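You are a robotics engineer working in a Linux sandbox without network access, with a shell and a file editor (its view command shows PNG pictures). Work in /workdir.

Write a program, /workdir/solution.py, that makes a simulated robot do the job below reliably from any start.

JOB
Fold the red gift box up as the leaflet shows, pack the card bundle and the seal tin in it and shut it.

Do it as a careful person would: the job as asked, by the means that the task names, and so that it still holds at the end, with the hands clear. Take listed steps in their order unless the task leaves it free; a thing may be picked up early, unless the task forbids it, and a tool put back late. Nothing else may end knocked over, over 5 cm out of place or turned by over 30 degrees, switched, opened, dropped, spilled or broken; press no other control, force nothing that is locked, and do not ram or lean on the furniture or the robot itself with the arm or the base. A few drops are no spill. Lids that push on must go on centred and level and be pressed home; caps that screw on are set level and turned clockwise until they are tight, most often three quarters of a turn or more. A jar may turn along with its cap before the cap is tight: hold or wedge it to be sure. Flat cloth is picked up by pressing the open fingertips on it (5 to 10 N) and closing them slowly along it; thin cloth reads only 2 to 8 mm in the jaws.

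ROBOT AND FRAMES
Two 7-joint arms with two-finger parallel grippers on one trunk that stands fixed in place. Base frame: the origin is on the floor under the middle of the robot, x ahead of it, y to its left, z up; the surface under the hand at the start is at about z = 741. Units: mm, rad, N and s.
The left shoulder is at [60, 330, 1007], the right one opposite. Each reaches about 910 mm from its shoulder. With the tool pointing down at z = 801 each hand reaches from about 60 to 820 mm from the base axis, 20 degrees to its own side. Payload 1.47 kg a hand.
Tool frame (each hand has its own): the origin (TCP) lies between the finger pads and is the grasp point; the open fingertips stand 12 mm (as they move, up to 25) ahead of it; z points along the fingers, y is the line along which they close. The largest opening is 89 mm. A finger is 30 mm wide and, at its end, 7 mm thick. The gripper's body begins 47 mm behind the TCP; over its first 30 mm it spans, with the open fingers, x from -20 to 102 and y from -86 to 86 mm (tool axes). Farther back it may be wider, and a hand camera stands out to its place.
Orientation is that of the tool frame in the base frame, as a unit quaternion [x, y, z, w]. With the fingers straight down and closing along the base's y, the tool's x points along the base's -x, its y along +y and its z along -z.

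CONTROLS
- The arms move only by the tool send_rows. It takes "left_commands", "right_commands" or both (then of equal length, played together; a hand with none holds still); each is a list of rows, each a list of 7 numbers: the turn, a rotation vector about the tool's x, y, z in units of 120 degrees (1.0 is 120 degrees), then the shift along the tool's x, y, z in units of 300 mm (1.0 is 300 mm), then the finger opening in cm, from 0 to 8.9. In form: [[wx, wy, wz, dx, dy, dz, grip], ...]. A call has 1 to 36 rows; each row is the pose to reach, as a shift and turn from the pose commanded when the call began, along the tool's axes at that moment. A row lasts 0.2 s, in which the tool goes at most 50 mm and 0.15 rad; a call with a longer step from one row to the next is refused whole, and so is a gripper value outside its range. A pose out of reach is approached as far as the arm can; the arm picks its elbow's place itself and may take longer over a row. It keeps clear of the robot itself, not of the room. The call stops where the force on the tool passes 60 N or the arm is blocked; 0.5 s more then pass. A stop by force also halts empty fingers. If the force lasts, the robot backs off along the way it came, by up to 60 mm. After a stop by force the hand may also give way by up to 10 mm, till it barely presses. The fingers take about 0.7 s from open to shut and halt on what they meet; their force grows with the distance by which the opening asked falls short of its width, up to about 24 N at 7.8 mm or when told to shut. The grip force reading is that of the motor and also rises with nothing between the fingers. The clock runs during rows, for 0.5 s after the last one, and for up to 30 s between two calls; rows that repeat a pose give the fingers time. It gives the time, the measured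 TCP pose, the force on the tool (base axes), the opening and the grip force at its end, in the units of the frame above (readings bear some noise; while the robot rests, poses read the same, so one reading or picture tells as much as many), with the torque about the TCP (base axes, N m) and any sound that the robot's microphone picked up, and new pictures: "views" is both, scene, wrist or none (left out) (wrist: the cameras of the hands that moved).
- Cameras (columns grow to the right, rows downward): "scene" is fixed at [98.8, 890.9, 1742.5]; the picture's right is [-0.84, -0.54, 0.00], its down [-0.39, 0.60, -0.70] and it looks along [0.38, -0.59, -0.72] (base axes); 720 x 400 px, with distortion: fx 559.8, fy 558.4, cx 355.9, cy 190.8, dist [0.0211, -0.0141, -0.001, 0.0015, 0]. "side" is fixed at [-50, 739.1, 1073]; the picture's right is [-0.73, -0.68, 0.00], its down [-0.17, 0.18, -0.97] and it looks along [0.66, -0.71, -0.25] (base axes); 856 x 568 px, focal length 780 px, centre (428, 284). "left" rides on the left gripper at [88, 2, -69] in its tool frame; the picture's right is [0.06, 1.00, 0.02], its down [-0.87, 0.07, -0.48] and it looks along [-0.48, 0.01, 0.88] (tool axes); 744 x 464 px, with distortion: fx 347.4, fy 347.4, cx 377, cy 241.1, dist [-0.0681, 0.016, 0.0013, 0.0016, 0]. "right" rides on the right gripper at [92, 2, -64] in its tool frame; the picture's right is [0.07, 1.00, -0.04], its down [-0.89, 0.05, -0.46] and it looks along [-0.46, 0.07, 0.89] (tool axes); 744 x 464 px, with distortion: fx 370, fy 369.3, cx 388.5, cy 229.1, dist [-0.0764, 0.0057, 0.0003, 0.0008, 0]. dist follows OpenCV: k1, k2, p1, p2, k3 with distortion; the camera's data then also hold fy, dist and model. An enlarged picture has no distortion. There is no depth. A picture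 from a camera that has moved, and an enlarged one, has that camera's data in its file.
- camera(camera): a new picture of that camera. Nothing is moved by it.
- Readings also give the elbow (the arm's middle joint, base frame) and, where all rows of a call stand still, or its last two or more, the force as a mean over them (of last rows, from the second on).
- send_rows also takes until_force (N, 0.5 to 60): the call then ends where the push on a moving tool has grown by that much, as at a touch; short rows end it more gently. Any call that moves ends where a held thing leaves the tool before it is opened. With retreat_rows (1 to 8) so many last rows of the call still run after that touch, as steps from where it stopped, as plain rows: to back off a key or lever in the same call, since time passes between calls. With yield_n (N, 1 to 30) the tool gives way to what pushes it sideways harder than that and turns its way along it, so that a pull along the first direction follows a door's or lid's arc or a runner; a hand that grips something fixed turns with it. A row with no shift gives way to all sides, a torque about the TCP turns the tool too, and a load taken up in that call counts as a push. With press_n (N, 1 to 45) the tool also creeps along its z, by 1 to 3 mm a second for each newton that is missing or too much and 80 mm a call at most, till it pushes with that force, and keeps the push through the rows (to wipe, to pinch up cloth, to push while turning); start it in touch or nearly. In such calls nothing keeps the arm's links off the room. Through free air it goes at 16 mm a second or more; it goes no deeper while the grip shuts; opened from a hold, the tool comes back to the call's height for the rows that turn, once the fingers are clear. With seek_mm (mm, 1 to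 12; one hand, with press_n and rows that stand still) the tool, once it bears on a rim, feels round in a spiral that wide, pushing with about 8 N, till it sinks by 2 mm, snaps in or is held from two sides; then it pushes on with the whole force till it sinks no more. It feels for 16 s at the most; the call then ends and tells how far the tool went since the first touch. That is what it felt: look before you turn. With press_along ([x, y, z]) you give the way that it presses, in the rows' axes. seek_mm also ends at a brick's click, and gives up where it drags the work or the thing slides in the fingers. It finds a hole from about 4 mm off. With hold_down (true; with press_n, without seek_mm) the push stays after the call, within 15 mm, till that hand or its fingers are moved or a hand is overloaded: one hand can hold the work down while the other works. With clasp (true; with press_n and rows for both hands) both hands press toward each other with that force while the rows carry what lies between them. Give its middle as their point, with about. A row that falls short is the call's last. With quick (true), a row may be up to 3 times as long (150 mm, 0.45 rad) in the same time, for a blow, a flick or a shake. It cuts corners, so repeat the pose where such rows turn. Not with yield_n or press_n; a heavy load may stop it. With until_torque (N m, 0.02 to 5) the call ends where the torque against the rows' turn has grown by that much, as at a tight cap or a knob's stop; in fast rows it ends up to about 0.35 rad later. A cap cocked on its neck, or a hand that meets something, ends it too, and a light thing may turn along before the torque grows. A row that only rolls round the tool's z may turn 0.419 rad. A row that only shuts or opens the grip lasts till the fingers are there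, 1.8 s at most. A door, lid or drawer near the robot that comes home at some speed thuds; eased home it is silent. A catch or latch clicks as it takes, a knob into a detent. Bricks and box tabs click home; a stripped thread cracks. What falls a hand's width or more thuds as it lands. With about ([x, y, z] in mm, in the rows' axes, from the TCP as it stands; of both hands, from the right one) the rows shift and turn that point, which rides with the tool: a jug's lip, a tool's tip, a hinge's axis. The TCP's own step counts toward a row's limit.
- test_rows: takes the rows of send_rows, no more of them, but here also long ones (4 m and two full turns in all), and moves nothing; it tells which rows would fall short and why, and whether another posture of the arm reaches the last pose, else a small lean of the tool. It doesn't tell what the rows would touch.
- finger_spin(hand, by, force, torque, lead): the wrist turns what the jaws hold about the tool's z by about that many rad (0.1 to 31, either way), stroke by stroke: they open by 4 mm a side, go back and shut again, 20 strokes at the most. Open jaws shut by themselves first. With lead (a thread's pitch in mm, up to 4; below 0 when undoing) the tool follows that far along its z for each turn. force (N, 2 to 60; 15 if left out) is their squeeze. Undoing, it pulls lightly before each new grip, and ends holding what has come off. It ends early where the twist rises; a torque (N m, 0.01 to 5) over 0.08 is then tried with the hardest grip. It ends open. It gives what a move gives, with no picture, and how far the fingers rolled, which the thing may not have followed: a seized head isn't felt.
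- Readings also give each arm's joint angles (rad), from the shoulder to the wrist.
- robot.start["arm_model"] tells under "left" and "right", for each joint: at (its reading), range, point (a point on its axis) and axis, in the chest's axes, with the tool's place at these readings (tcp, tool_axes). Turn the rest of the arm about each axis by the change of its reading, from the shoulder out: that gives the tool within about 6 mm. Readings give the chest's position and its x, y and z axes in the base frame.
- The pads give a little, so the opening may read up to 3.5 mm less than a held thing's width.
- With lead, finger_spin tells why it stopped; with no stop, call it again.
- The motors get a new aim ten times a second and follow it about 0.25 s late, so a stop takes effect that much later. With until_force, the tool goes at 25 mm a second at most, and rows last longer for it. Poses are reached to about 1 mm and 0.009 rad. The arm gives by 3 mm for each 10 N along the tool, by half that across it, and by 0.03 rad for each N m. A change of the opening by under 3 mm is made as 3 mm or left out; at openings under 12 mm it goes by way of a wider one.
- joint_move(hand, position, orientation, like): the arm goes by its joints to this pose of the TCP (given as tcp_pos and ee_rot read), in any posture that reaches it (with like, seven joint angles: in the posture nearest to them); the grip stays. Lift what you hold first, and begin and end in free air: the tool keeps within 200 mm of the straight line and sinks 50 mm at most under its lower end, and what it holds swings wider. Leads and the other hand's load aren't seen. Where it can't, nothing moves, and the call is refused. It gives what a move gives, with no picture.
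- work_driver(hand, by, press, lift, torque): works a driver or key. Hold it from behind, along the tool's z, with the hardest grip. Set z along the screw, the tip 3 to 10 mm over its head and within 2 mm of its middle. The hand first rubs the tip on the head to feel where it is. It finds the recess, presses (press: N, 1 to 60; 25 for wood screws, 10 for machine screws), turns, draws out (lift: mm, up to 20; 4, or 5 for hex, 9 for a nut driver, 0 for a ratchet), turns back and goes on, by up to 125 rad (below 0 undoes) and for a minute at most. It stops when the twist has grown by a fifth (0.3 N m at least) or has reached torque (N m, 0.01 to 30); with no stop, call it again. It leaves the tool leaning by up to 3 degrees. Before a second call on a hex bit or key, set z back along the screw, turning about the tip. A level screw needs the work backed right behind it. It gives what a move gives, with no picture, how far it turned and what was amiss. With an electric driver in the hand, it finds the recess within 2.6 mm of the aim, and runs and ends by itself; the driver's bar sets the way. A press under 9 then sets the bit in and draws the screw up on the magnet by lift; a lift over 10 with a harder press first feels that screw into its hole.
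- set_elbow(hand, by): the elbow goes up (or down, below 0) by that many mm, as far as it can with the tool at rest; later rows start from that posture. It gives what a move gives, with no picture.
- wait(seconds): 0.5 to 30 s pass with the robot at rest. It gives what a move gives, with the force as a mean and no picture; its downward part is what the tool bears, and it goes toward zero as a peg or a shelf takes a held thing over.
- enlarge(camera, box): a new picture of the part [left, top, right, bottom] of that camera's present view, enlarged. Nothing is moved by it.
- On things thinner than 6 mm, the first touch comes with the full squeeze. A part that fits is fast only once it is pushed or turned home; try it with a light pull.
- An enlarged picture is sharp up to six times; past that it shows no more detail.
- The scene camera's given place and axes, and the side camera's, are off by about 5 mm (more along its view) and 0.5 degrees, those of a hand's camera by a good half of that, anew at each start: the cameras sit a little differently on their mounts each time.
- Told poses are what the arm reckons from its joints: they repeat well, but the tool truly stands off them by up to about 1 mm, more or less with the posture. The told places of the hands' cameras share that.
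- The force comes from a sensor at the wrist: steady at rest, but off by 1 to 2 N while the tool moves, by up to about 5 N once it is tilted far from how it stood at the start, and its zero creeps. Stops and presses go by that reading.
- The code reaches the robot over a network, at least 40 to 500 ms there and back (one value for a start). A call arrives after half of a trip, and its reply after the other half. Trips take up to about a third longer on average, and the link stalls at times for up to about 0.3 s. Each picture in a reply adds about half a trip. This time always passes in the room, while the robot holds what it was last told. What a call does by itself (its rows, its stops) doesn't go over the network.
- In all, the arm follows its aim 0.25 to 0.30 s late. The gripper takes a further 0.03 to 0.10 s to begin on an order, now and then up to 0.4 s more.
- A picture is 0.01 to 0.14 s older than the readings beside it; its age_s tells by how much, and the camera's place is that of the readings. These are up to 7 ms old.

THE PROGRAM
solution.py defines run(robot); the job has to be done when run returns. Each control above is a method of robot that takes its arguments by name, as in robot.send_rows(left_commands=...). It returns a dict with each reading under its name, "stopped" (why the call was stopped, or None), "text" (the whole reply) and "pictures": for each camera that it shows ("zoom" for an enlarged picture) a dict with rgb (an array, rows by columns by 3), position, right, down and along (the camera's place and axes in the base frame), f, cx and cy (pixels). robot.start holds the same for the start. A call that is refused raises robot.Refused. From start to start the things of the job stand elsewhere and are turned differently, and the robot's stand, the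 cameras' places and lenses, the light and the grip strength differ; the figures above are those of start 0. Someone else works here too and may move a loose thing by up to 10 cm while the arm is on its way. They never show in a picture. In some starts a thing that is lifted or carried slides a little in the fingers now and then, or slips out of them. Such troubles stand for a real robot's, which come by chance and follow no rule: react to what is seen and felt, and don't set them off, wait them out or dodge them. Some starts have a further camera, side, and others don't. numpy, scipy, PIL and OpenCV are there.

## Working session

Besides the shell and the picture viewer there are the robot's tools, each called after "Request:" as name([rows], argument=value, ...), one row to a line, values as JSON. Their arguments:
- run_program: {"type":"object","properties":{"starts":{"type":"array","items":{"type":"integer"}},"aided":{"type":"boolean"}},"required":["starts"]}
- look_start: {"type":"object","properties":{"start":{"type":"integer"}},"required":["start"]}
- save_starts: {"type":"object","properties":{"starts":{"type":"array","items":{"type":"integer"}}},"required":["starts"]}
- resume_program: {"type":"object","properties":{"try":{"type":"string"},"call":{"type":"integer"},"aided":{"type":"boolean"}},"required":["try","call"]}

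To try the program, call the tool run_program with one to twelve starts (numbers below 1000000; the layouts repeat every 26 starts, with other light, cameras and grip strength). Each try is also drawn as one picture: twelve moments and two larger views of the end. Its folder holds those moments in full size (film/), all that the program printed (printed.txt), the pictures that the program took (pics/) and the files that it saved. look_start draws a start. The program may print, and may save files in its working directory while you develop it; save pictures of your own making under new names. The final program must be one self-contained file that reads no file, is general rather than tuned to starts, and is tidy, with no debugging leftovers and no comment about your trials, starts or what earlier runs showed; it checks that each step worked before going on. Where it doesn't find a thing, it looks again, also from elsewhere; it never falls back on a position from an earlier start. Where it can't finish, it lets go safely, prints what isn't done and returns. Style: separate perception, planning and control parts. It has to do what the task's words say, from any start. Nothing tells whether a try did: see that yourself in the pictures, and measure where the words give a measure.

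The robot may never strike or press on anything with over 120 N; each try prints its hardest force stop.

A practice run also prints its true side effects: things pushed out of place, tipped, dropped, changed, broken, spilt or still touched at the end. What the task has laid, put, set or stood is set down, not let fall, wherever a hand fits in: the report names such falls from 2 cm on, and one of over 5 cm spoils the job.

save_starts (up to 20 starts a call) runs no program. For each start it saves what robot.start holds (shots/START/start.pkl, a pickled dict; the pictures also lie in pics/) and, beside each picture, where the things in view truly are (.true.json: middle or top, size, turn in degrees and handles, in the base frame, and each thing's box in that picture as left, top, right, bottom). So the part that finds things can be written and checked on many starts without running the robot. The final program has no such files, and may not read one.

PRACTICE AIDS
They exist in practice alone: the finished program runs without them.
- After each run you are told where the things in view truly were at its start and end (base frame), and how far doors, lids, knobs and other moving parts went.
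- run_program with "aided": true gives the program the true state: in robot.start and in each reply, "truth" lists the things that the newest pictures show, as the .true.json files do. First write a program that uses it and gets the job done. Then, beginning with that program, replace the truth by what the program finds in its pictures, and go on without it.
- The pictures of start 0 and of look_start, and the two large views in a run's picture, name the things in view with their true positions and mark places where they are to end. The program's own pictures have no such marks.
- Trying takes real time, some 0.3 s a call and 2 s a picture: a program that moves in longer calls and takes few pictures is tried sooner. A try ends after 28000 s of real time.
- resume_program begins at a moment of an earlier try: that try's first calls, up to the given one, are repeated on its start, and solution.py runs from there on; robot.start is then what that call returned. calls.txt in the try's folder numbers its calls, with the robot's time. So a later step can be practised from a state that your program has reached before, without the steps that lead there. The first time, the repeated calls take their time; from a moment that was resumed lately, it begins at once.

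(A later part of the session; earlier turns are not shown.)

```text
truly, parts that move: red gift box right side turns from 90 (shut) to 0 (open) degrees: 0 at the start, 0 to 144.8 on the way, 89.7 at the end; red gift box right front ear turns from 90 (shut) to 0 (open) degrees: -0 at the start, -24.6 to 154.8 on the way, 89.6 at the end; red gift box right back ear turns from 90 (shut) to 0 (open) degrees: 0 at the start, -24.6 to 158.1 on the way, 89.4 at the end; red gift box front wall turns from 90 (shut) to 0 (open) degrees: -0 at the start, -0 to 91.9 on the way, 89.4 at the end; red gift box wall top turns from 90 (shut) to 0 (open) degrees: -0 at the start, -0.1 to 97.3 on the way, 88.7 at the end; red gift box inner wall turns from 90 (shut) to 0 (open) degrees: -0 at the start, -0.1 to 108.8 on the way, 90.5 at the end; red gift box back wall turns from 90 (shut) to 0 (open) degrees: -0 at the start, -0.8 to 91.8 on the way, 87.4 at the end; red gift box right lid wing turns from 90 (shut) to 0 (open) degrees: 0 at the start, 0 to 156.2 on the way, 90.5 at the end
The box is folded, packed and shut.

start 19: the program ran to its end; ended at 658 s after 283 calls; force stops 0; side effects: none; picture: runs/074_start19/film.png
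truly, at the start (base frame, mm): red gift box middle [423.0, -67.0, 734.0], turned -89.0 degrees; card bundle middle [466.0, 162.0, 741.0], turned 50.0 degrees; red gift box inside top [425.0, -67.0, 736.0], turned -89.0 degrees; seal tin middle [386.0, -324.0, 741.0], turned -73.0 degrees; red gift box left side middle [420.0, 46.0, 734.0], turned to -0.0 degrees (shut 90.0, open 0.0); red gift box left back ear middle [515.0, 48.0, 734.0], turned to 0.0 degrees (shut 90.0, open 0.0); red gift box left front ear middle [324.0, 43.0, 734.0], turned to -0.0 degrees (shut 90.0, open 0.0); red gift box left lid wing middle [608.0, 39.0, 734.0], turned to 0.0 degrees (shut 90.0, open 0.0); red gift box back wall middle [518.0, -65.0, 734.0], turned to -0.0 degrees (shut 90.0, open 0.0); stamp cleaner bottle middle [459.0, 421.0, 845.0], turned -2.0 degrees; red gift box front wall middle [328.0, -69.0, 734.0], turned to -0.0 degrees (shut 90.0, open 0.0); red gift box right back ear middle [520.0, -177.0, 734.0], turned to 0.0 degrees (shut 90.0, open 0.0); red gift box wall top middle [299.0, -70.0, 734.0], turned to -0.0 degrees (shut 90.0, open 0.0); red gift box right side middle [425.0, -180.0, 734.0], turned to -0.0 degrees (shut 90.0, open 0.0); red gift box lid middle [607.0, -63.0, 734.0], turned to -0.0 degrees (shut 90.0, open 0.0); red gift box inner wall middle [270.0, -70.0, 734.0], turned to -0.0 degrees (shut 90.0, open 0.0)
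truly, at the end (base frame, mm): red gift box middle [432.0, -42.0, 734.0], turned -90.0 degrees; card bundle middle [435.0, -2.0, 744.0], turned 0.0 degrees; red gift box inside top [434.0, -42.0, 736.0], turned -90.0 degrees; seal tin middle [437.0, -75.0, 744.0], turned -148.0 degrees; red gift box right back ear middle [498.0, -100.0, 760.0], turned to 89.5 degrees (shut 90.0, open 0.0); red gift box left back ear middle [498.0, 15.0, 759.0], turned to 89.5 degrees (shut 90.0, open 0.0); red gift box back wall middle [503.0, -42.0, 760.0], turned to 87.5 degrees (shut 90.0, open 0.0); red gift box lid middle [440.0, -42.0, 786.0], turned to 92.4 degrees (shut 90.0, open 0.0); red gift box left lid wing middle [437.0, 40.0, 767.0], turned to 90.2 degrees (shut 90.0, open 0.0); red gift box right lid wing middle [437.0, -125.0, 767.0], turned to 89.7 degrees (shut 90.0, open 0.0); red gift box left side middle [432.0, 44.0, 760.0], turned to 91.3 degrees (shut 90.0, open 0.0); red gift box right side middle [432.0, -129.0, 760.0], turned to 90.0 degrees (shut 90.0, open 0.0); red gift box wall top middle [366.0, -42.0, 786.0], turned to 90.1 degrees (shut 90.0, open 0.0); red gift box lid flap middle [375.0, -42.0, 765.0], turned to 87.3 degrees (shut 90.0, open 0.0); red gift box right front ear middle [367.0, -98.0, 760.0], turned to 89.6 degrees (shut 90.0, open 0.0); leaflet middle [840.0, -207.0, 866.0], turned -95.0 degrees
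truly, parts that move: red gift box left side turns from 90 (shut) to 0 (open) degrees: -0 at the start, -0 to 145.7 on the way, 91.3 at the end; red gift box left back ear turns from 90 (shut) to 0 (open) degrees: 0 at the start, -26.6 to 160.9 on the way, 89.5 at the end; red gift box left front ear turns from 90 (shut) to 0 (open) degrees: -0 at the start, -26.6 to 160.4 on the way, 89.6 at the end; red gift box left lid wing turns from 90 (shut) to 0 (open) degrees: 0 at the start, 0 to 156.1 on the way, 90.2 at the end; red gift box back wall turns from 90 (shut) to 0 (open) degrees: -0 at the start, -0.9 to 91.6 on the way, 87.5 at the end; red gift box front wall turns from 90 (shut) to 0 (open) degrees: -0 at the start, -0 to 90.6 on the way, 89.4 at the end; red gift box right back ear turns from 90 (shut) to 0 (open) degrees: 0 at the start, -27.9 to 157.7 on the way, 89.5 at the end; red gift box wall top turns from 90 (shut) to 0 (open) degrees: -0 at the start, -0 to 98.2 on the way, 90.1 at the end
The box is folded, packed and shut.

start 20: the program ran to its end; ended at 748 s after 284 calls; force stops 0; side effects: none; picture: runs/074_start20/film.png
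truly, at the start (base frame, mm): red gift box middle [401.0, -31.0, 750.0], turned -79.0 degrees; card bundle middle [414.0, 233.0, 757.0], turned -138.0 degrees; red gift box inside top [403.0, -30.0, 752.0], turned -79.0 degrees; seal tin middle [412.0, -213.0, 757.0], turned -75.0 degrees; red gift box right side middle [423.0, -143.0, 750.0], turned to -0.0 degrees (shut 90.0, open 0.0); red gift box right back ear middle [516.0, -125.0, 750.0], turned to 0.0 degrees (shut 90.0, open 0.0); red gift box right front ear middle [326.0, -162.0, 750.0], turned to -0.0 degrees (shut 90.0, open 0.0); red gift box right lid wing middle [607.0, -97.0, 750.0], turned to 0.0 degrees (shut 90.0, open 0.0); red gift box left side middle [379.0, 82.0, 750.0], turned to -0.0 degrees (shut 90.0, open 0.0); red gift box back wall middle [495.0, -13.0, 750.0], turned to -0.0 degrees (shut 90.0, open 0.0); red gift box left front ear middle [282.0, 63.0, 750.0], turned to -0.0 degrees (shut 90.0, open 0.0); red gift box front wall middle [307.0, -49.0, 750.0], turned to -0.0 degrees (shut 90.0, open 0.0); red gift box left back ear middle [473.0, 100.0, 750.0], turned to 0.0 degrees (shut 90.0, open 0.0); red gift box wall top middle [279.0, -54.0, 750.0], turned to -0.0 degrees (shut 90.0, open 0.0); red gift box lid middle [584.0, 4.0, 750.0], turned to -0.0 degrees (shut 90.0, open 0.0); red gift box inner wall middle [252.0, -60.0, 750.0], turned to 0.0 degrees (shut 90.0, open 0.0)
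truly, at the end (base frame, mm): red gift box middle [434.0, -1.0, 750.0], turned -91.0 degrees; card bundle middle [438.0, 41.0, 760.0], turned 179.0 degrees; red gift box inside top [436.0, -1.0, 752.0], turned -91.0 degrees; seal tin middle [438.0, -37.0, 760.0], turned -150.0 degrees; red gift box left back ear middle [502.0, 60.0, 775.0], turned to 89.5 degrees (shut 90.0, open 0.0); red gift box right back ear middle [501.0, -63.0, 775.0], turned to 89.6 degrees (shut 90.0, open 0.0); red gift box back wall middle [506.0, -1.0, 776.0], turned to 87.5 degrees (shut 90.0, open 0.0); red gift box lid middle [441.0, -1.0, 800.0], turned to 92.9 degrees (shut 90.0, open 0.0); red gift box left lid wing middle [439.0, 84.0, 781.0], turned to 91.3 degrees (shut 90.0, open 0.0); red gift box right lid wing middle [438.0, -85.0, 781.0], turned to 90.4 degrees (shut 90.0, open 0.0); red gift box left side middle [435.0, 89.0, 776.0], turned to 90.1 degrees (shut 90.0, open 0.0); red gift box right side middle [433.0, -90.0, 776.0], turned to 89.9 degrees (shut 90.0, open 0.0); red gift box wall top middle [367.0, 0.0, 801.0], turned to 88.0 degrees (shut 90.0, open 0.0); leaflet middle [852.0, 14.0, 881.0], turned -88.0 degrees; red gift box left front ear middle [367.0, 57.0, 775.0], turned to 89.6 degrees (shut 90.0, open 0.0); red gift box lid flap middle [375.0, 0.0, 779.0], turned to 86.8 degrees (shut 90.0, open 0.0)
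truly, parts that move: red gift box right side turns from 90 (shut) to 0 (open) degrees: -0 at the start, -0 to 146.7 on the way, 89.9 at the end; red gift box right back ear turns from 90 (shut) to 0 (open) degrees: 0 at the start, -27.9 to 160.9 on the way, 89.6 at the end; red gift box right front ear turns from 90 (shut) to 0 (open) degrees: -0 at the start, -27.9 to 156.5 on the way, 89.6 at the end; red gift box right lid wing turns from 90 (shut) to 0 (open) degrees: 0 at the start, 0 to 154.7 on the way, 90.4 at the end; red gift box left side turns from 90 (shut) to 0 (open) degrees: -0 at the start, -0 to 146.8 on the way, 90.1 at the end; red gift box back wall turns from 90 (shut) to 0 (open) degrees: -0 at the start, -0.9 to 91.7 on the way, 87.5 at the end; red gift box left front ear turns from 90 (shut) to 0 (open) degrees: -0 at the start, -28.6 to 156.4 on the way, 89.6 at the end; red gift box front wall turns from 90 (shut) to 0 (open) degrees: -0 at the start, -0 to 90.6 on the way, 89.4 at the end
The box is folded, packed and shut.

start 21: the program ran to its end; ended at 672 s after 298 calls; force stops 0; side effects: none; picture: runs/074_start21/film.png
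truly, at the start (base frame, mm): red gift box middle [368.0, -90.0, 743.0], turned -81.0 degrees; card bundle middle [373.0, 167.0, 750.0], turned 124.0 degrees; red gift box inside top [370.0, -90.0, 744.0], turned -81.0 degrees; seal tin middle [411.0, -312.0, 750.0], turned -117.0 degrees; red gift box left back ear middle [441.0, 23.0, 743.0], turned to 0.0 degrees (shut 90.0, open 0.0); red gift box left lid wing middle [530.0, 26.0, 743.0], turned to 0.0 degrees (shut 90.0, open 0.0); red gift box left side middle [352.0, 8.0, 743.0], turned to -0.0 degrees (shut 90.0, open 0.0); red gift box back wall middle [458.0, -75.0, 743.0], turned to -0.0 degrees (shut 90.0, open 0.0); red gift box lid middle [542.0, -62.0, 743.0], turned to 0.0 degrees (shut 90.0, open 0.0); red gift box lid flap middle [621.0, -49.0, 743.0], turned to 0.0 degrees (shut 90.0, open 0.0); red gift box left front ear middle [262.0, -7.0, 743.0], turned to -0.0 degrees (shut 90.0, open 0.0); red gift box right lid wing middle [559.0, -149.0, 743.0], turned to 0.0 degrees (shut 90.0, open 0.0); red gift box right back ear middle [473.0, -174.0, 743.0], turned to 0.0 degrees (shut 90.0, open 0.0); red gift box front wall middle [279.0, -105.0, 743.0], turned to -0.0 degrees (shut 90.0, open 0.0); red gift box right side middle [384.0, -188.0, 743.0], turned to -0.0 degrees (shut 90.0, open 0.0); red gift box wall top middle [253.0, -109.0, 743.0], turned to -0.0 degrees (shut 90.0, open 0.0)
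truly, at the end (base frame, mm): red gift box middle [434.0, -45.0, 743.0], turned -90.0 degrees; card bundle middle [438.0, -16.0, 753.0], turned 179.0 degrees; red gift box inside top [435.0, -45.0, 744.0], turned -90.0 degrees; seal tin middle [438.0, -81.0, 753.0], turned 99.0 degrees; red gift box left back ear middle [498.0, 5.0, 766.0], turned to 89.5 degrees (shut 90.0, open 0.0); red gift box right back ear middle [497.0, -96.0, 766.0], turned to 89.5 degrees (shut 90.0, open 0.0); red gift box back wall middle [501.0, -45.0, 766.0], turned to 89.7 degrees (shut 90.0, open 0.0); red gift box lid middle [439.0, -45.0, 788.0], turned to 91.3 degrees (shut 90.0, open 0.0); red gift box right lid wing middle [436.0, -118.0, 771.0], turned to 88.2 degrees (shut 90.0, open 0.0); red gift box left lid wing middle [436.0, 26.0, 771.0], turned to 90.2 degrees (shut 90.0, open 0.0); red gift box right side middle [433.0, -122.0, 766.0], turned to 89.2 degrees (shut 90.0, open 0.0); red gift box left side middle [434.0, 31.0, 766.0], turned to 89.2 degrees (shut 90.0, open 0.0); red gift box wall top middle [369.0, -45.0, 789.0], turned to 82.9 degrees (shut 90.0, open 0.0); red gift box left front ear middle [370.0, 4.0, 766.0], turned to 89.5 degrees (shut 90.0, open 0.0); red gift box right front ear middle [370.0, -94.0, 766.0], turned to 89.5 degrees (shut 90.0, open 0.0); red gift box lid flap middle [377.0, -45.0, 768.0], turned to 88.8 degrees (shut 90.0, open 0.0)
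truly, parts that move: red gift box left back ear turns from 90 (shut) to 0 (open) degrees: 0 at the start, -27.9 to 156.8 on the way, 89.5 at the end; red gift box left lid wing turns from 90 (shut) to 0 (open) degrees: 0 at the start, 0 to 155.1 on the way, 90.2 at the end; red gift box left side turns from 90 (shut) to 0 (open) degrees: -0 at the start, -0 to 146.4 on the way, 89.2 at the end; red gift box back wall turns from 90 (shut) to 0 (open) degrees: -0 at the start, -0.7 to 92.2 on the way, 89.7 at the end; red gift box lid turns from 90 (shut) to 0 (open) degrees: 0 at the start, -26.9 to 91.3 on the way, 91.3 at the end; red gift box lid flap turns from 90 (shut) to 0 (open) degrees: 0 at the start, 0 to 108.6 on the way, 88.8 at the end; red gift box left front ear turns from 90 (shut) to 0 (open) degrees: -0 at the start, -27.9 to 155.1 on the way, 89.5 at the end; red gift box right lid wing turns from 90 (shut) to 0 (open) degrees: 0 at the start, 0 to 151.4 on the way, 88.2 at the end
Packing the seal tin: the seal tin slipped from the fingers
The box is folded, packed and shut.

start 22: the program ran to its end; ended at 728 s after 283 calls; force stops 0; side effects: none; picture: runs/074_start22/film.png
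truly, at the start (base frame, mm): red gift box middle [546.0, 18.0, 751.0], turned -93.0 degrees; card bundle middle [504.0, 251.0, 758.0], turned 132.0 degrees; red gift box inside top [548.0, 18.0, 753.0], turned -93.0 degrees; seal tin middle [531.0, -247.0, 759.0], turned -87.0 degrees; red gift box left front ear middle [457.0, 135.0, 751.0], turned to -0.0 degrees (shut 90.0, open 0.0); red gift box left side middle [552.0, 130.0, 751.0], turned to 0.0 degrees (shut 90.0, open 0.0); red gift box right front ear middle [446.0, -89.0, 751.0], turned to -0.0 degrees (shut 90.0, open 0.0); red gift box inner wall middle [405.0, 25.0, 751.0], turned to -0.0 degrees (shut 90.0, open 0.0); red gift box wall top middle [431.0, 24.0, 751.0], turned to -0.0 degrees (shut 90.0, open 0.0); red gift box front wall middle [457.0, 23.0, 751.0], turned to -0.0 degrees (shut 90.0, open 0.0); red gift box right side middle [541.0, -94.0, 751.0], turned to 0.0 degrees (shut 90.0, open 0.0); red gift box left back ear middle [641.0, 126.0, 751.0], turned to 0.0 degrees (shut 90.0, open 0.0); red gift box right back ear middle [630.0, -98.0, 751.0], turned to 0.0 degrees (shut 90.0, open 0.0); red gift box back wall middle [636.0, 14.0, 751.0], turned to -0.0 degrees (shut 90.0, open 0.0); stamp cleaner bottle middle [529.0, -476.0, 862.0], turned 110.0 degrees; red gift box right lid wing middle [718.0, -91.0, 751.0], turned to 0.0 degrees (shut 90.0, open 0.0)
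truly, at the end (base frame, mm): red gift box middle [466.0, 1.0, 751.0], turned -90.0 degrees; card bundle middle [471.0, 44.0, 761.0], turned 180.0 degrees; red gift box inside top [468.0, 1.0, 753.0], turned -90.0 degrees; seal tin middle [471.0, -34.0, 762.0], turned -163.0 degrees; red gift box right back ear middle [529.0, -63.0, 774.0], turned to 89.4 degrees (shut 90.0, open 0.0); red gift box left back ear middle [530.0, 64.0, 774.0], turned to 89.4 degrees (shut 90.0, open 0.0); red gift box back wall middle [534.0, 1.0, 774.0], turned to 87.3 degrees (shut 90.0, open 0.0); red gift box lid middle [473.0, 1.0, 796.0], turned to 93.6 degrees (shut 90.0, open 0.0); red gift box right lid wing middle [470.0, -84.0, 779.0], turned to 90.1 degrees (shut 90.0, open 0.0); red gift box left lid wing middle [471.0, 86.0, 779.0], turned to 90.2 degrees (shut 90.0, open 0.0); red gift box right side middle [465.0, -89.0, 774.0], turned to 89.6 degrees (shut 90.0, open 0.0); red gift box left side middle [466.0, 90.0, 774.0], turned to 89.6 degrees (shut 90.0, open 0.0); red gift box wall top middle [402.0, 1.0, 797.0], turned to 87.6 degrees (shut 90.0, open 0.0); red gift box right front ear middle [402.0, -57.0, 774.0], turned to 89.6 degrees (shut 90.0, open 0.0); red gift box left front ear middle [403.0, 59.0, 774.0], turned to 89.6 degrees (shut 90.0, open 0.0); red gift box lid flap middle [411.0, 1.0, 777.0], turned to 86.0 degrees (shut 90.0, open 0.0)
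truly, parts that move: red gift box left front ear turns from 90 (shut) to 0 (open) degrees: -0 at the start, -21.1 to 154.4 on the way, 89.6 at the end; red gift box left side turns from 90 (shut) to 0 (open) degrees: 0 at the start, 0 to 143.5 on the way, 89.6 at the end; red gift box right front ear turns from 90 (shut) to 0 (open) degrees: -0 at the start, -20.3 to 155.2 on the way, 89.6 at the end; red gift box inner wall turns from 90 (shut) to 0 (open) degrees: -0 at the start, -0.2 to 115.7 on the way, 91.5 at the end; red gift box wall top turns from 90 (shut) to 0 (open) degrees: -0 at the start, -0 to 93.1 on the way, 87.6 at the end; red gift box front wall turns from 90 (shut) to 0 (open) degrees: -0 at the start, -0 to 92.8 on the way, 89.4 at the end; red gift box right side turns from 90 (shut) to 0 (open) degrees: 0 at the start, 0 to 143.2 on the way, 89.6 at the end; red gift box left back ear turns from 90 (shut) to 0 (open) degrees: 0 at the start, -21.2 to 157.3 on the way, 89.4 at the end
The box is folded, packed and shut.

start 23: the program ran to its end; ended at 733 s after 279 calls; force stops 0; side effects: none; picture: runs/074_start23/film.png
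truly, at the start (base frame, mm): red gift box middle [455.0, -50.0, 733.0], turned -112.0 degrees; card bundle middle [511.0, 226.0, 740.0], turned -118.0 degrees; red gift box inside top [456.0, -50.0, 735.0], turned -112.0 degrees; seal tin middle [408.0, -236.0, 741.0], turned -102.0 degrees; red gift box left side middle [498.0, 58.0, 733.0], turned to -0.0 degrees (shut 90.0, open 0.0); red gift box left front ear middle [411.0, 92.0, 733.0], turned to -0.0 degrees (shut 90.0, open 0.0); stamp cleaner bottle middle [627.0, 385.0, 844.0], turned -129.0 degrees; red gift box left back ear middle [582.0, 24.0, 733.0], turned to 0.0 degrees (shut 90.0, open 0.0); red gift box front wall middle [370.0, -16.0, 733.0], turned to -0.0 degrees (shut 90.0, open 0.0); red gift box wall top middle [342.0, -5.0, 733.0], turned to -0.0 degrees (shut 90.0, open 0.0); red gift box left lid wing middle [661.0, -19.0, 733.0], turned to 0.0 degrees (shut 90.0, open 0.0); red gift box inner wall middle [315.0, 6.0, 733.0], turned to -0.0 degrees (shut 90.0, open 0.0); red gift box back wall middle [540.0, -83.0, 733.0], turned to -0.0 degrees (shut 90.0, open 0.0); red gift box right back ear middle [497.0, -191.0, 733.0], turned to 0.0 degrees (shut 90.0, open 0.0); red gift box right side middle [412.0, -157.0, 733.0], turned to -0.0 degrees (shut 90.0, open 0.0); red gift box right lid wing middle [584.0, -214.0, 733.0], turned to 0.0 degrees (shut 90.0, open 0.0)
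truly, at the end (base frame, mm): red gift box middle [435.0, -11.0, 733.0], turned -90.0 degrees; card bundle middle [440.0, 30.0, 743.0], turned 179.0 degrees; red gift box inside top [437.0, -11.0, 735.0], turned -90.0 degrees; seal tin middle [440.0, -48.0, 744.0], turned -178.0 degrees; red gift box right back ear middle [496.0, -71.0, 759.0], turned to 90.3 degrees (shut 90.0, open 0.0); red gift box left back ear middle [497.0, 48.0, 759.0], turned to 90.2 degrees (shut 90.0, open 0.0); red gift box back wall middle [501.0, -12.0, 759.0], turned to 87.6 degrees (shut 90.0, open 0.0); red gift box lid middle [442.0, -11.0, 786.0], turned to 92.3 degrees (shut 90.0, open 0.0); red gift box right lid wing middle [438.0, -96.0, 766.0], turned to 90.9 degrees (shut 90.0, open 0.0); red gift box left lid wing middle [440.0, 74.0, 766.0], turned to 90.8 degrees (shut 90.0, open 0.0); red gift box right side middle [434.0, -100.0, 760.0], turned to 91.4 degrees (shut 90.0, open 0.0); red gift box left side middle [436.0, 78.0, 760.0], turned to 91.2 degrees (shut 90.0, open 0.0); red gift box wall top middle [373.0, -11.0, 786.0], turned to 90.1 degrees (shut 90.0, open 0.0); red gift box lid flap middle [381.0, -11.0, 764.0], turned to 87.4 degrees (shut 90.0, open 0.0); red gift box right front ear middle [373.0, -68.0, 759.0], turned to 89.6 degrees (shut 90.0, open 0.0); red gift box left front ear middle [373.0, 46.0, 759.0], turned to 89.6 degrees (shut 90.0, open 0.0)
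truly, parts that move: red gift box left side turns from 90 (shut) to 0 (open) degrees: -0 at the start, -0 to 146.6 on the way, 91.2 at the end; red gift box left front ear turns from 90 (shut) to 0 (open) degrees: -0 at the start, -27.9 to 159.9 on the way, 89.6 at the end; red gift box left back ear turns from 90 (shut) to 0 (open) degrees: 0 at the start, -27.9 to 159.7 on the way, 90.2 at the end; red gift box front wall turns from 90 (shut) to 0 (open) degrees: -0 at the start, -0 to 90.6 on the way, 89.5 at the end; red gift box wall top turns from 90 (shut) to 0 (open) degrees: -0 at the start, -0 to 98.2 on the way, 90.1 at the end; red gift box left lid wing turns from 90 (shut) to 0 (open) degrees: 0 at the start, 0 to 155.3 on the way, 90.8 at the end; red gift box inner wall turns from 90 (shut) to 0 (open) degrees: -0 at the start, -0.1 to 108.7 on the way, 89.1 at the end; red gift box back wall turns from 90 (shut) to 0 (open) degrees: -0 at the start, -0.8 to 90.6 on the way, 87.6 at the end
The box is folded, packed and shut.

start 24: the program ran to its end; ended at 106 s after 69 calls; force stops 4, the hardest at 67 N; side effects: none; picture: runs/074_start24/film.png
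truly, at the start (base frame, mm): red gift box middle [417.0, -127.0, 738.0], turned -124.0 degrees; card bundle middle [448.0, 107.0, 746.0], turned 144.0 degrees; red gift box inside top [418.0, -128.0, 740.0], turned -124.0 degrees; seal tin middle [431.0, -349.0, 746.0], turned -69.0 degrees; red gift box right back ear middle [435.0, -260.0, 738.0], turned to 0.0 degrees (shut 90.0, open 0.0); red gift box right lid wing middle [513.0, -299.0, 738.0], turned to 0.0 degrees (shut 90.0, open 0.0); red gift box right side middle [361.0, -211.0, 738.0], turned to -0.0 degrees (shut 90.0, open 0.0); red gift box back wall middle [491.0, -177.0, 738.0], turned to -0.0 degrees (shut 90.0, open 0.0); red gift box lid middle [560.0, -223.0, 738.0], turned to -0.0 degrees (shut 90.0, open 0.0); red gift box left side middle [473.0, -44.0, 738.0], turned to -0.0 degrees (shut 90.0, open 0.0); red gift box left front ear middle [397.0, 6.0, 738.0], turned to -0.0 degrees (shut 90.0, open 0.0); red gift box lid flap middle [626.0, -267.0, 738.0], turned to 0.0 degrees (shut 90.0, open 0.0); red gift box right front ear middle [286.0, -161.0, 738.0], turned to -0.0 degrees (shut 90.0, open 0.0); red gift box left back ear middle [546.0, -93.0, 738.0], turned to 0.0 degrees (shut 90.0, open 0.0); red gift box front wall middle [343.0, -78.0, 738.0], turned to -0.0 degrees (shut 90.0, open 0.0); red gift box wall top middle [321.0, -63.0, 738.0], turned to -0.0 degrees (shut 90.0, open 0.0)
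truly, at the end (base frame, mm): red gift box middle [411.0, -46.0, 739.0], turned -90.0 degrees; card bundle middle [462.0, 120.0, 746.0], turned 154.0 degrees; red gift box inside top [413.0, -46.0, 740.0], turned -90.0 degrees; seal tin middle [431.0, -349.0, 746.0], turned -69.0 degrees; red gift box right lid wing middle [586.0, -136.0, 739.0], turned to 0.0 degrees (shut 90.0, open 0.0); red gift box left lid wing middle [587.0, 43.0, 739.0], turned to 0.1 degrees (shut 90.0, open 0.0); red gift box right back ear middle [499.0, -146.0, 739.0], turned to 0.1 degrees (shut 90.0, open 0.0); red gift box left back ear middle [500.0, 54.0, 739.0], turned to 0.0 degrees (shut 90.0, open 0.0); red gift box lid middle [584.0, -47.0, 738.0], turned to 0.0 degrees (shut 90.0, open 0.0); red gift box back wall middle [500.0, -46.0, 738.0], turned to -0.0 degrees (shut 90.0, open 0.0); red gift box lid flap middle [663.0, -47.0, 738.0], turned to 0.0 degrees (shut 90.0, open 0.0); red gift box right side middle [411.0, -146.0, 739.0], turned to 0.1 degrees (shut 90.0, open 0.0); red gift box left side middle [412.0, 55.0, 739.0], turned to 0.2 degrees (shut 90.0, open 0.0); leaflet middle [865.0, -155.0, 870.0], turned -85.0 degrees; red gift box right front ear middle [320.0, -146.0, 739.0], turned to 0.0 degrees (shut 90.0, open 0.0); red gift box left front ear middle [321.0, 55.0, 739.0], turned to 0.0 degrees (shut 90.0, open 0.0)
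truly, parts that move: red gift box right back ear turns from 90 (shut) to 0 (open) degrees: 0 at the start, 0 to 0.1 on the way, 0.1 at the end; red gift box right lid wing turns from 90 (shut) to 0 (open) degrees: 0 at the start, 0 to 0 on the way, 0 at the end; red gift box right side turns from 90 (shut) to 0 (open) degrees: -0 at the start, -0 to 0.1 on the way, 0.1 at the end; red gift box back wall turns from 90 (shut) to 0 (open) degrees: -0 at the start, -0 to -0 on the way, -0 at the end; red gift box lid turns from 90 (shut) to 0 (open) degrees: -0 at the start, -0 to -0 on the way, 0 at the end; red gift box left side turns from 90 (shut) to 0 (open) degrees: -0 at the start, -0 to 0.2 on the way, 0.2 at the end; red gift box left front ear turns from 90 (shut) to 0 (open) degrees: -0 at the start, -0 to -0 on the way, 0 at the end; red gift box lid flap turns from 90 (shut) to 0 (open) degrees: 0 at the start, 0 to 0 on the way, 0 at the end
The left side: a move was stopped in row 10 (left hand): the force on the tool passed its limit at 64 N (the readings are from after the stop); the commanded pose is now the measured one
The left side: a move was stopped in row 10 (left hand): the force on the tool passed its limit at 65 N (the readings are from after the stop); the commanded pose is now the measured one
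The left side: a move was stopped in row 8 (left hand): the force on the tool passed its limit at 67 N (the readings are from after the stop); the commanded pose is now the measured one
The left side: a move was stopped in row 3 (left hand): the force on the tool passed its limit at 60 N (the readings are from after the stop); the commanded pose is now the measured one
Stopped, as the left side does not succeed. Not done: the left side, the right side, the left front ear, the right front ear, the front wall, the inner wall, the left back ear, the right back ear, the back wall, laying the lid back, the left lid wing, the right lid wing, the lid flap, the back wall, packing the card bundle, packing the seal tin, shutting the lid.

start 25: the program ran to its end; ended at 634 s after 287 calls; force stops 0; side effects: none; picture: runs/074_start25/film.png
truly, at the start (base frame, mm): red gift box middle [407.0, -152.0, 743.0], turned -69.0 degrees; card bundle middle [462.0, 180.0, 750.0], turned -101.0 degrees; red gift box inside top [408.0, -151.0, 745.0], turned -69.0 degrees; seal tin middle [428.0, -342.0, 750.0], turned -102.0 degrees; red gift box left lid wing middle [528.0, 6.0, 743.0], turned to 0.0 degrees (shut 90.0, open 0.0); red gift box right front ear middle [364.0, -291.0, 743.0], turned to -0.0 degrees (shut 90.0, open 0.0); red gift box right side middle [448.0, -258.0, 743.0], turned to -0.0 degrees (shut 90.0, open 0.0); red gift box left back ear middle [445.0, -14.0, 743.0], turned to 0.0 degrees (shut 90.0, open 0.0); red gift box right back ear middle [528.0, -227.0, 743.0], turned to 0.0 degrees (shut 90.0, open 0.0); red gift box front wall middle [326.0, -184.0, 743.0], turned to -0.0 degrees (shut 90.0, open 0.0); red gift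 box wall top middle [300.0, -194.0, 743.0], turned to -0.0 degrees (shut 90.0, open 0.0); red gift box lid middle [563.0, -91.0, 743.0], turned to -0.0 degrees (shut 90.0, open 0.0); red gift box left side middle [365.0, -46.0, 743.0], turned to -0.0 degrees (shut 90.0, open 0.0); red gift box inner wall middle [274.0, -204.0, 743.0], turned to -0.0 degrees (shut 90.0, open 0.0); red gift box lid flap middle [634.0, -63.0, 743.0], turned to 0.0 degrees (shut 90.0, open 0.0); red gift box back wall middle [487.0, -120.0, 743.0], turned to -0.0 degrees (shut 90.0, open 0.0)
truly, at the end (base frame, mm): red gift box middle [436.0, -43.0, 743.0], turned -90.0 degrees; card bundle middle [441.0, -2.0, 753.0], turned -180.0 degrees; red gift box inside top [437.0, -43.0, 745.0], turned -90.0 degrees; seal tin middle [441.0, -78.0, 753.0], turned -177.0 degrees; red gift box right back ear middle [494.0, -105.0, 767.0], turned to 89.8 degrees (shut 90.0, open 0.0); red gift box left back ear middle [494.0, 18.0, 767.0], turned to 89.9 degrees (shut 90.0, open 0.0); red gift box back wall middle [499.0, -43.0, 768.0], turned to 87.4 degrees (shut 90.0, open 0.0); red gift box lid middle [443.0, -43.0, 793.0], turned to 91.9 degrees (shut 90.0, open 0.0); red gift box right lid wing middle [440.0, -128.0, 775.0], turned to 90.6 degrees (shut 90.0, open 0.0); red gift box left lid wing middle [440.0, 42.0, 775.0], turned to 89.9 degrees (shut 90.0, open 0.0); red gift box right side middle [436.0, -132.0, 768.0], turned to 90.9 degrees (shut 90.0, open 0.0); red gift box left side middle [435.0, 46.0, 768.0], turned to 90.8 degrees (shut 90.0, open 0.0); red gift box wall top middle [377.0, -43.0, 792.0], turned to 90.3 degrees (shut 90.0, open 0.0); red gift box lid flap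 middle [385.0, -43.0, 774.0], turned to 87.7 degrees (shut 90.0, open 0.0); red gift box right front ear middle [377.0, -101.0, 767.0], turned to 89.6 degrees (shut 90.0, open 0.0); red gift box left front ear middle [377.0, 14.0, 767.0], turned to 89.6 degrees (shut 90.0, open 0.0)
truly, parts that move: red gift box left lid wing turns from 90 (shut) to 0 (open) degrees: 0 at the start, 0 to 155 on the way, 89.9 at the end; red gift box right front ear turns from 90 (shut) to 0 (open) degrees: -0 at the start, -29.7 to 156.9 on the way, 89.6 at the end; red gift box right side turns from 90 (shut) to 0 (open) degrees: -0 at the start, -0 to 147.1 on the way, 90.9 at the end; red gift box left back ear turns from 90 (shut) to 0 (open) degrees: 0 at the start, -27.9 to 161.1 on the way, 89.9 at the end; red gift box right back ear turns from 90 (shut) to 0 (open) degrees: 0 at the start, -29.5 to 160.3 on the way, 89.8 at the end; red gift box front wall turns from 90 (shut) to 0 (open) degrees: -0 at the start, -0 to 90.8 on the way, 89.4 at the end; red gift box wall top turns from 90 (shut) to 0 (open) degrees: -0 at the start, -0 to 98.6 on the way, 90.3 at the end; red gift box lid turns from 90 (shut) to 0 (open) degrees: -0 at the start, -0.8 to 91.9 on the way, 91.9 at the end
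The box is folded, packed and shut.
```

View /workdir/runs/074_start24/film.png

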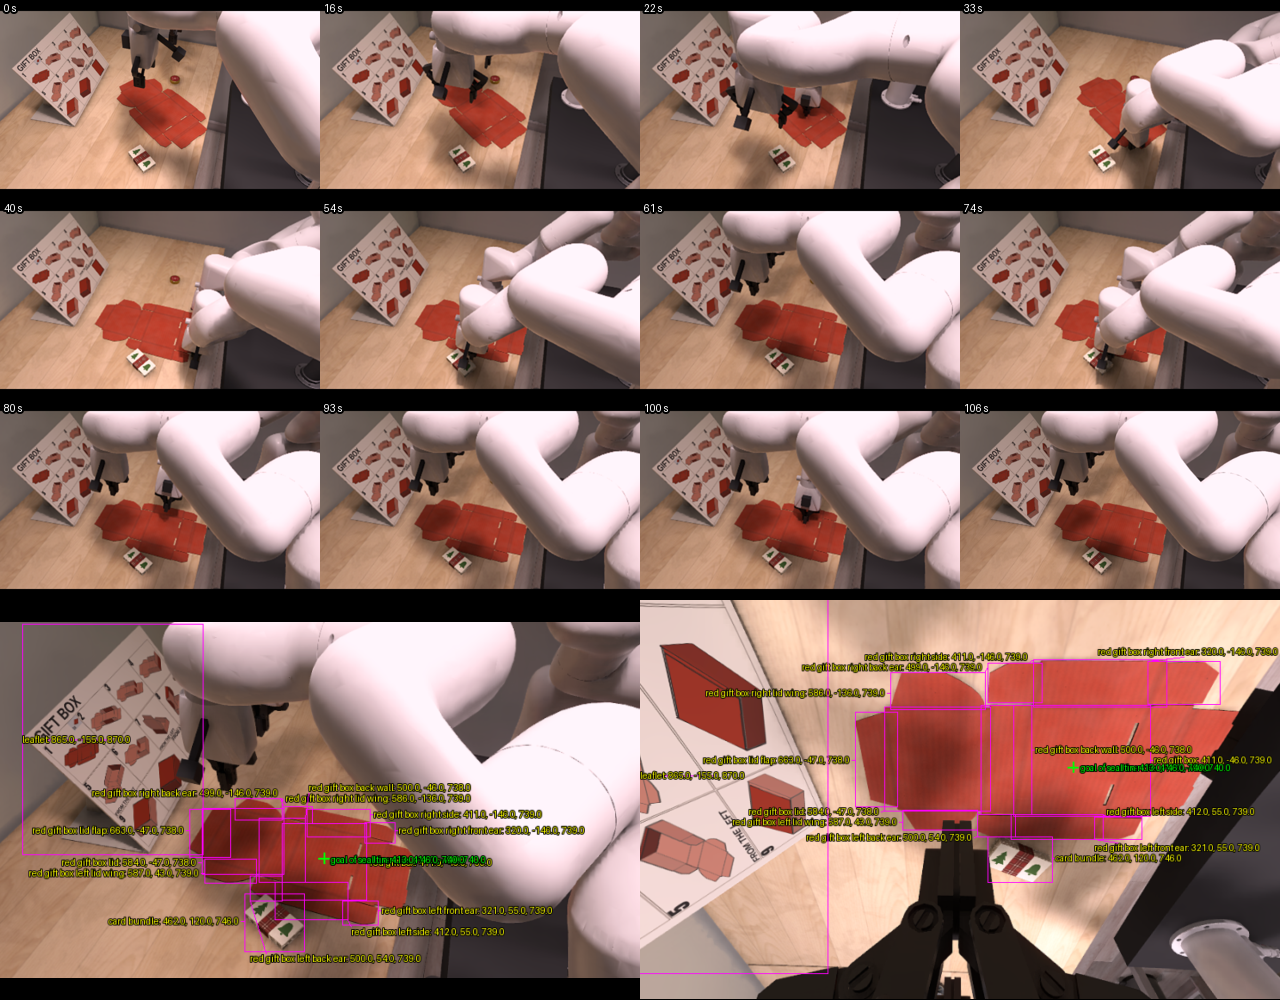

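```bash
cd /workdir && cp solution.py dev/solution_074.py && ls runs/074_start24 runs/074_start24/film runs/074_start24/pics | head -70; ls shots | tr '\n' ' '; ls dev | tr '\n' ' '
```

```text
runs/074_start24:
calls.txt
film
film.png
pics
printed.txt
solution.py

runs/074_start24/film:
00_0s.png
01_16s.png
02_22s.png
03_33s.png
04_40s.png
05_54s.png
06_61s.png
07_74s.png
08_80s.png
09_93s.png
10_100s.png
11_106s.png

runs/074_start24/pics:
000_left.json
000_left.png
000_right.json
000_right.png
000_scene.json
000_scene.png
000_side.json
000_side.png
003_left.json
003_left.png
004_right.json
004_right.png
007_left.json
007_left.png
008_right.json
008_right.png
010_left.json
010_left.png
011_right.json
011_right.png
014_left.json
014_left.png
015_right.json
015_right.png
020_left.json
020_left.png
024_left.json
024_left.png
025_right.json
025_right.png
027_left.json
027_left.png
035_left.json
035_left.png
036_right.json
036_right.png
039_left.json
039_left.png
048_left.json
048_left.png
049_right.json
049_right.png
051_left.json
051_left.png
060_left.json
060_left.png
061_right.json
0 1 10 11 12 2 26 27 28 29 3 30 31 32 33 34 35 36 37 38 4 5 54 55 59 6 61 62 63 64 7 8 9 build.py comp.py dims.py e1.py e2.py e3.py e4.py e5.py e6.py e7.py e8.py ed.py hook.py j.py k.sh l.sh ld.py lib0.py lib1.py show.py solution_074.py tg.py ti.py tv.py vis.py x1.py x2.py x3.py x4.py x5.py x6.py 
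```

```bash
cd /workdir && cat dev/hook.py && grep -n "ITEM_HEIGHT =" src/*.py && grep -n "def find_item" -A42 src/b_vision.py
```

```text
# ======================= dev hooks
import pickle, sys, traceback, time as _time
np.set_printoptions(precision=1,suppress=True,linewidth=200)
LOG=open('log.txt','w'); DATA=[]
def log(*a): print(*a,file=LOG,flush=True)
def ab(n): return ''.join(w[0] for w in n.split())
def truth(r): return {t['name'].replace('red gift box ',''):t for t in r.get('truth',[])}
class Spy:
    def __init__(s,robot):
        s.r=robot; s.start=dict(robot.start); s.Refused=robot.Refused; s.n=CALL0; s.T={}; s.old={}; s.k=0
        if STATE: s.start['arm_model']=STATE['arm_model']
    def __getattr__(s,name):
        def f(**kw):
            s.n+=1; r=getattr(s.r,name)(**kw); J=s.job
            if name!='camera' and name!='enlarge': s.T={}
            s.T.update(truth(r))
            if name=='camera' and kw['camera'] in HANDS:
                h=kw['camera']; q={**J.arms.reply,**r}; p=dict(r['pictures'][h]); p['rgb']=cv2.imencode('.webp',p['rgb'],[cv2.IMWRITE_WEBP_QUALITY,101])[1]; q['pictures']={h:p}
                pickle.dump((q,dict(J.carton or {}),dict(J.mounts)),open(f'c{s.n:03d}.pkl','wb'))
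            return r
        return f
def tline(J,full=False):
    s=J.robot; T=s.T; c=J.carton; out=[]
    if 'red gift box' in T:
        b=T['red gift box']; out.append(f"box{np.array([c.x,c.y,c.yaw])} err{np.array([c.x-b['centre'][0],c.y-b['centre'][1],wrap(c.yaw-b['yaw']-90)])}"+(f" tilt{b['tilt']}" if b['tilt'] else ''))
    else: out.append(f"box{np.array([c.x,c.y,c.yaw])}")
    for n in c.pattern():
        if n in T and 'now' in T[n]:
            v=round(T[n]['now'])
            if abs(v-s.old.get(n,0))>2 or (full and abs(c[n]-v)>8 and abs(c[n]-s.old.get('e'+n,-99))>4): out.append(f"{ab(n)}={v}"+(f"({c[n]:.0f})" if full else '')); s.old[n]=v; s.old['e'+n]=c[n]
        elif full and not T and abs(c[n]-s.old.get(n,0))>4: out.append(f"{ab(n)}({c[n]:.0f})"); s.old[n]=c[n]
    return ' '.join(out)
def snap(J,tag):
    s=J.robot
    if 'cam' not in vars(s):
        try: s.camname='side'; s.cam=s.camera(camera='side')['pictures']['side']
        except Exception: s.camname='scene'; s.cam=s.camera(camera='scene')['pictures']['scene']
    cam=s.cam; d=J.carton.to_base((40,0,45))-cam['position']; z=d@cam['along']; u=cam['cx']+cam['f']*(d@cam['right'])/z; v=cam['cy']+cam['f']*(d@cam['down'])/z
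    H,W=cam['rgb'].shape[:2]; k=W/H; w=min(cam['f']*140/z,H/2-2); u=np.clip(u,k*w+1,W-k*w-1); v=np.clip(v,w+1,H-w-1)
    r=s.enlarge(camera=s.camname,box=[int(u-k*w),int(v-w),int(u+k*w),int(v+w)])
    cv2.imwrite(f'v{s.n:03d}_{tag}.jpg',r['pictures']['zoom']['rgb'][:,:,::-1]); log('  #',s.n,tline(J))
_move=Arms.move
def move(self,paths,step=40,**o):
    f=sys._getframe(1); free=f.f_code.co_name=='travel'
    while f.f_code.co_name in('travel','look_from','crease'): f=f.f_back
    tag=f'{f.f_code.co_name}+{f.f_lineno-f.f_code.co_firstlineno}'
    if tag in SPLIT and max(map(len,paths.values()))>SPLIT[tag]:
        k=SPLIT[tag]
        for i in range(0,max(map(len,paths.values())),k):
            _move(self,{h:p[i:i+k] or p[-1:] for h,p in paths.items()},step,**o); J=self.robot.job
            log('  >',self.robot.n,tag,i,*[f"{h[0]}{J.carton.from_base(self.measured(h).position+self.measured(h).axes[:,2]*tip_length(self.measured(h).opening))} F{self.force(h)} w{self.reply[h+'_width']:.0f}" for h in paths]); snap(J,tag)
        return False
    try: return _move(self,paths,step,**o)
    finally:
        J=self.robot.job; r=self.reply; c=J.carton
        DATA.append((tag,{h:tuple(p) for h,p in self.aim.items()},{k:v for k,v in r.items() if k not in('pictures','truth')}))
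        def tip(h):
            m=self.measured(h); p=m.position+m.axes[:,2]*tip_length(m.opening); return c.from_base(p) if c else p
        big=any(np.linalg.norm(self.force(h))>2.5 for h in paths)
        log('  .' if free and not big else '  >',self.robot.n,tag,*[f"{h[0]}{tip(h)} F{self.force(h)} w{r[h+'_width']:.0f}" for h in paths])
        if not free and any(tag.startswith(w) for w in WATCH): snap(J,tag)
Arms.move=move
_send=Arms._send
def send(self,rows,o):
    _send(self,rows,o)
    for l in self.reply['text'].split('\n'):
        if not l.startswith(('left_','right_','clock','chest','left joints','right joints','stops so far','hardest press')): log('  ~' if 'left the tool' in l else '  !',self.robot.n,l[:150].replace('; the commanded pose is now the measured one',''))
Arms._send=send
_survey=Job.survey
def survey(self,*a,**k):
    _survey(self,*a,**k); log(' S',self.robot.n,f'share {SHARE[-1]:.2f}',tline(self,True))
Job.survey=survey
SHARE=[]; _fe=fit_edges
def fit_edges(*a,**k):
    r=_fe(*a,**k); SHARE.append(r[1]); return r
_fi=find_item
def find_item(name,view,*a,**k):
    r=_fi(name,view,*a,**k); t=SPY.T.get(name)
    log('  i',name,r and (r.top,round(r.yaw),round(r.width,1).item(),round(float(r.score),2)),t and (t['centre'],t['yaw'],t['size'][1])); return r
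_bring=Job.bring_to
def bring_to(self,x):
    log(' bring',round(x),round(self.lane)); _bring(self,x)
Job.bring_to=bring_to
_print=print
def print(*a,**k):
    if 'file' not in k: log(' PRINT',*a)
    _print(*a,**k)
def run(robot):
    global SPY
    SPY=s=Spy(robot); J=s.job=Job(s); t0=_time.time(); ok=False; name='find'
    try:
        if STATE:
            J.carton=Carton(STATE['carton']); J.mounts={h:np.array(v) for h,v in STATE['mounts'].items()}
            J.items={k:Item(v[0],np.array(v[1]),*v[2:]) for k,v in STATE['items'].items() if v}
            J.lane=J.carton.y
            for k,v in STATE['rest'].items(): setattr(J,k,v)
        else:
            J.find_work(); log('  dims',np.array([J.carton[k] for k in 'WDHz']),s.T.get('red gift box',{}).get('size'),s.T.get('red gift box',{}).get('foot_top_z'))
        for i,step in enumerate(J.steps(),1):
            if i<FIRST: continue
            if i>LAST: break
            name=step.name
            log(f'== {i} {name} call {s.n} t {J.arms.reply["clock"]} real {_time.time()-t0:.0f}')
            open(f'state{i}.txt','w').write(repr(dict(call=s.n,carton={k:float(v) for k,v in J.carton.items()},mounts={h:v.tolist() for h,v in J.mounts.items()},items={k:v and [v[0],v[1].tolist(),*map(float,v[2:])] for k,v in J.items.items()},rest={k:float(v) for k,v in vars(J).items() if isinstance(v,(float,np.integer))},arm_model=s.start['arm_model'])))
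            count=[0]
            def act():
                count[0]+=1
                if count[0]>1:
                    log(' RETRY',name); snap(J,'retry')
                    if STRICT and count[0]>STRICT: raise RuntimeError('retry')
                try: step.action()
                except Failure as e:
                    snap(J,'failure')
                    if 'moved' in str(e): count[0]-=1
                    elif STRICT and count[0]>=STRICT: raise RuntimeError(str(e))
                    raise
            J.carry_out(step._replace(action=act))
        ok=True
    except Exception as e:
        log(' EXC',repr(e) if isinstance(e,(RuntimeError,Failure)) else traceback.format_exc())
    if J.carton: snap(J,'end')
    log('END',ok,name,'t',J.arms.reply['clock'],f'real {_time.time()-t0:.0f}'); _print('END',ok,name); pickle.dump(DATA,open('data.pkl','wb'))
src/b_vision.py:249:ITEM_HEIGHT = 17.0
265:def find_item(name, view, middle, reach, least=.72):
266-    """The best match of the tin's round top or the bundle's banded top near a point, or None."""
267-    points, pixels, shown = view.from_above(middle, reach + 56, 1)
268-    picture = np.log(sample(view.rgb, pixels) + 25)
269-    red = np.clip((sample(view.redness, pixels) - view.table) / .3, 0, 1) * shown
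270-    shown = cv2.erode(np.uint8(shown), np.ones((9, 9), np.uint8))
271-    edge_points, edge_normals, red_points, red_weights = item_pattern(name)
272-
273-    def edge_field(blur, level):
274-        smooth = cv2.GaussianBlur(picture, (0, 0), blur)
275-        gy, gx = np.gradient(smooth, axis=(0, 1))
276-        field = np.stack([gx * gx - gy * gy, 2 * gx * gy, gx * gx + gy * gy], 3).mean(2)
277-        return field * (shown / (field[..., 2] + level ** 2))[..., None]
278-
279-    def scores(field, places, yaw, width):
280-        axes = turn(Z, yaw)[:2, :2].T
281-        nx, ny = (edge_normals @ axes).T
282-        spots = [places[:, None] + .5 + width * p @ axes for p in (edge_points, red_points)]
283-        outline = (sample(field, spots[0])[..., :2] * np.stack([nx * nx - ny * ny, 2 * nx * ny], 1)).sum(2)
284-        return outline.mean(1) - .4 * outline.std(1) + (sample(red, spots[1]) * red_weights).sum(1)
285-
286-    places = np.array(list(product(range(56, len(shown) - 56, 3), repeat=2)))
287-    places = places[shown[places[:, 1], places[:, 0]] > 0]
288-    coarse, fine = edge_field(2, .025), edge_field(.9, .08)
289-    busy = cv2.blur(coarse[..., 2], (61, 61))
290-    places = places[busy[places[:, 1], places[:, 0]] > .2][:30000]
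291-    if not len(places):
292-        return None
293-    trials = []
294-    for yaw, width in product([0] if name == 'seal tin' else range(0, 180, 9), (46, 50, 54)):
295-        values = scores(coarse, places, yaw, width)
296-        trials.append((values.max(), *places[values.argmax()], yaw, width))
297-    score, *start = max(trials)
298-    (x, y, yaw, width), _ = climb(lambda v: scores(fine, v[None, :2], *v[2:])[0], start, (2, 2, 3, 2), 2)
299-    return Item(name, points[0, 0] + (x, y, 0), yaw, width, score) if score > least else None
300-
301-
```

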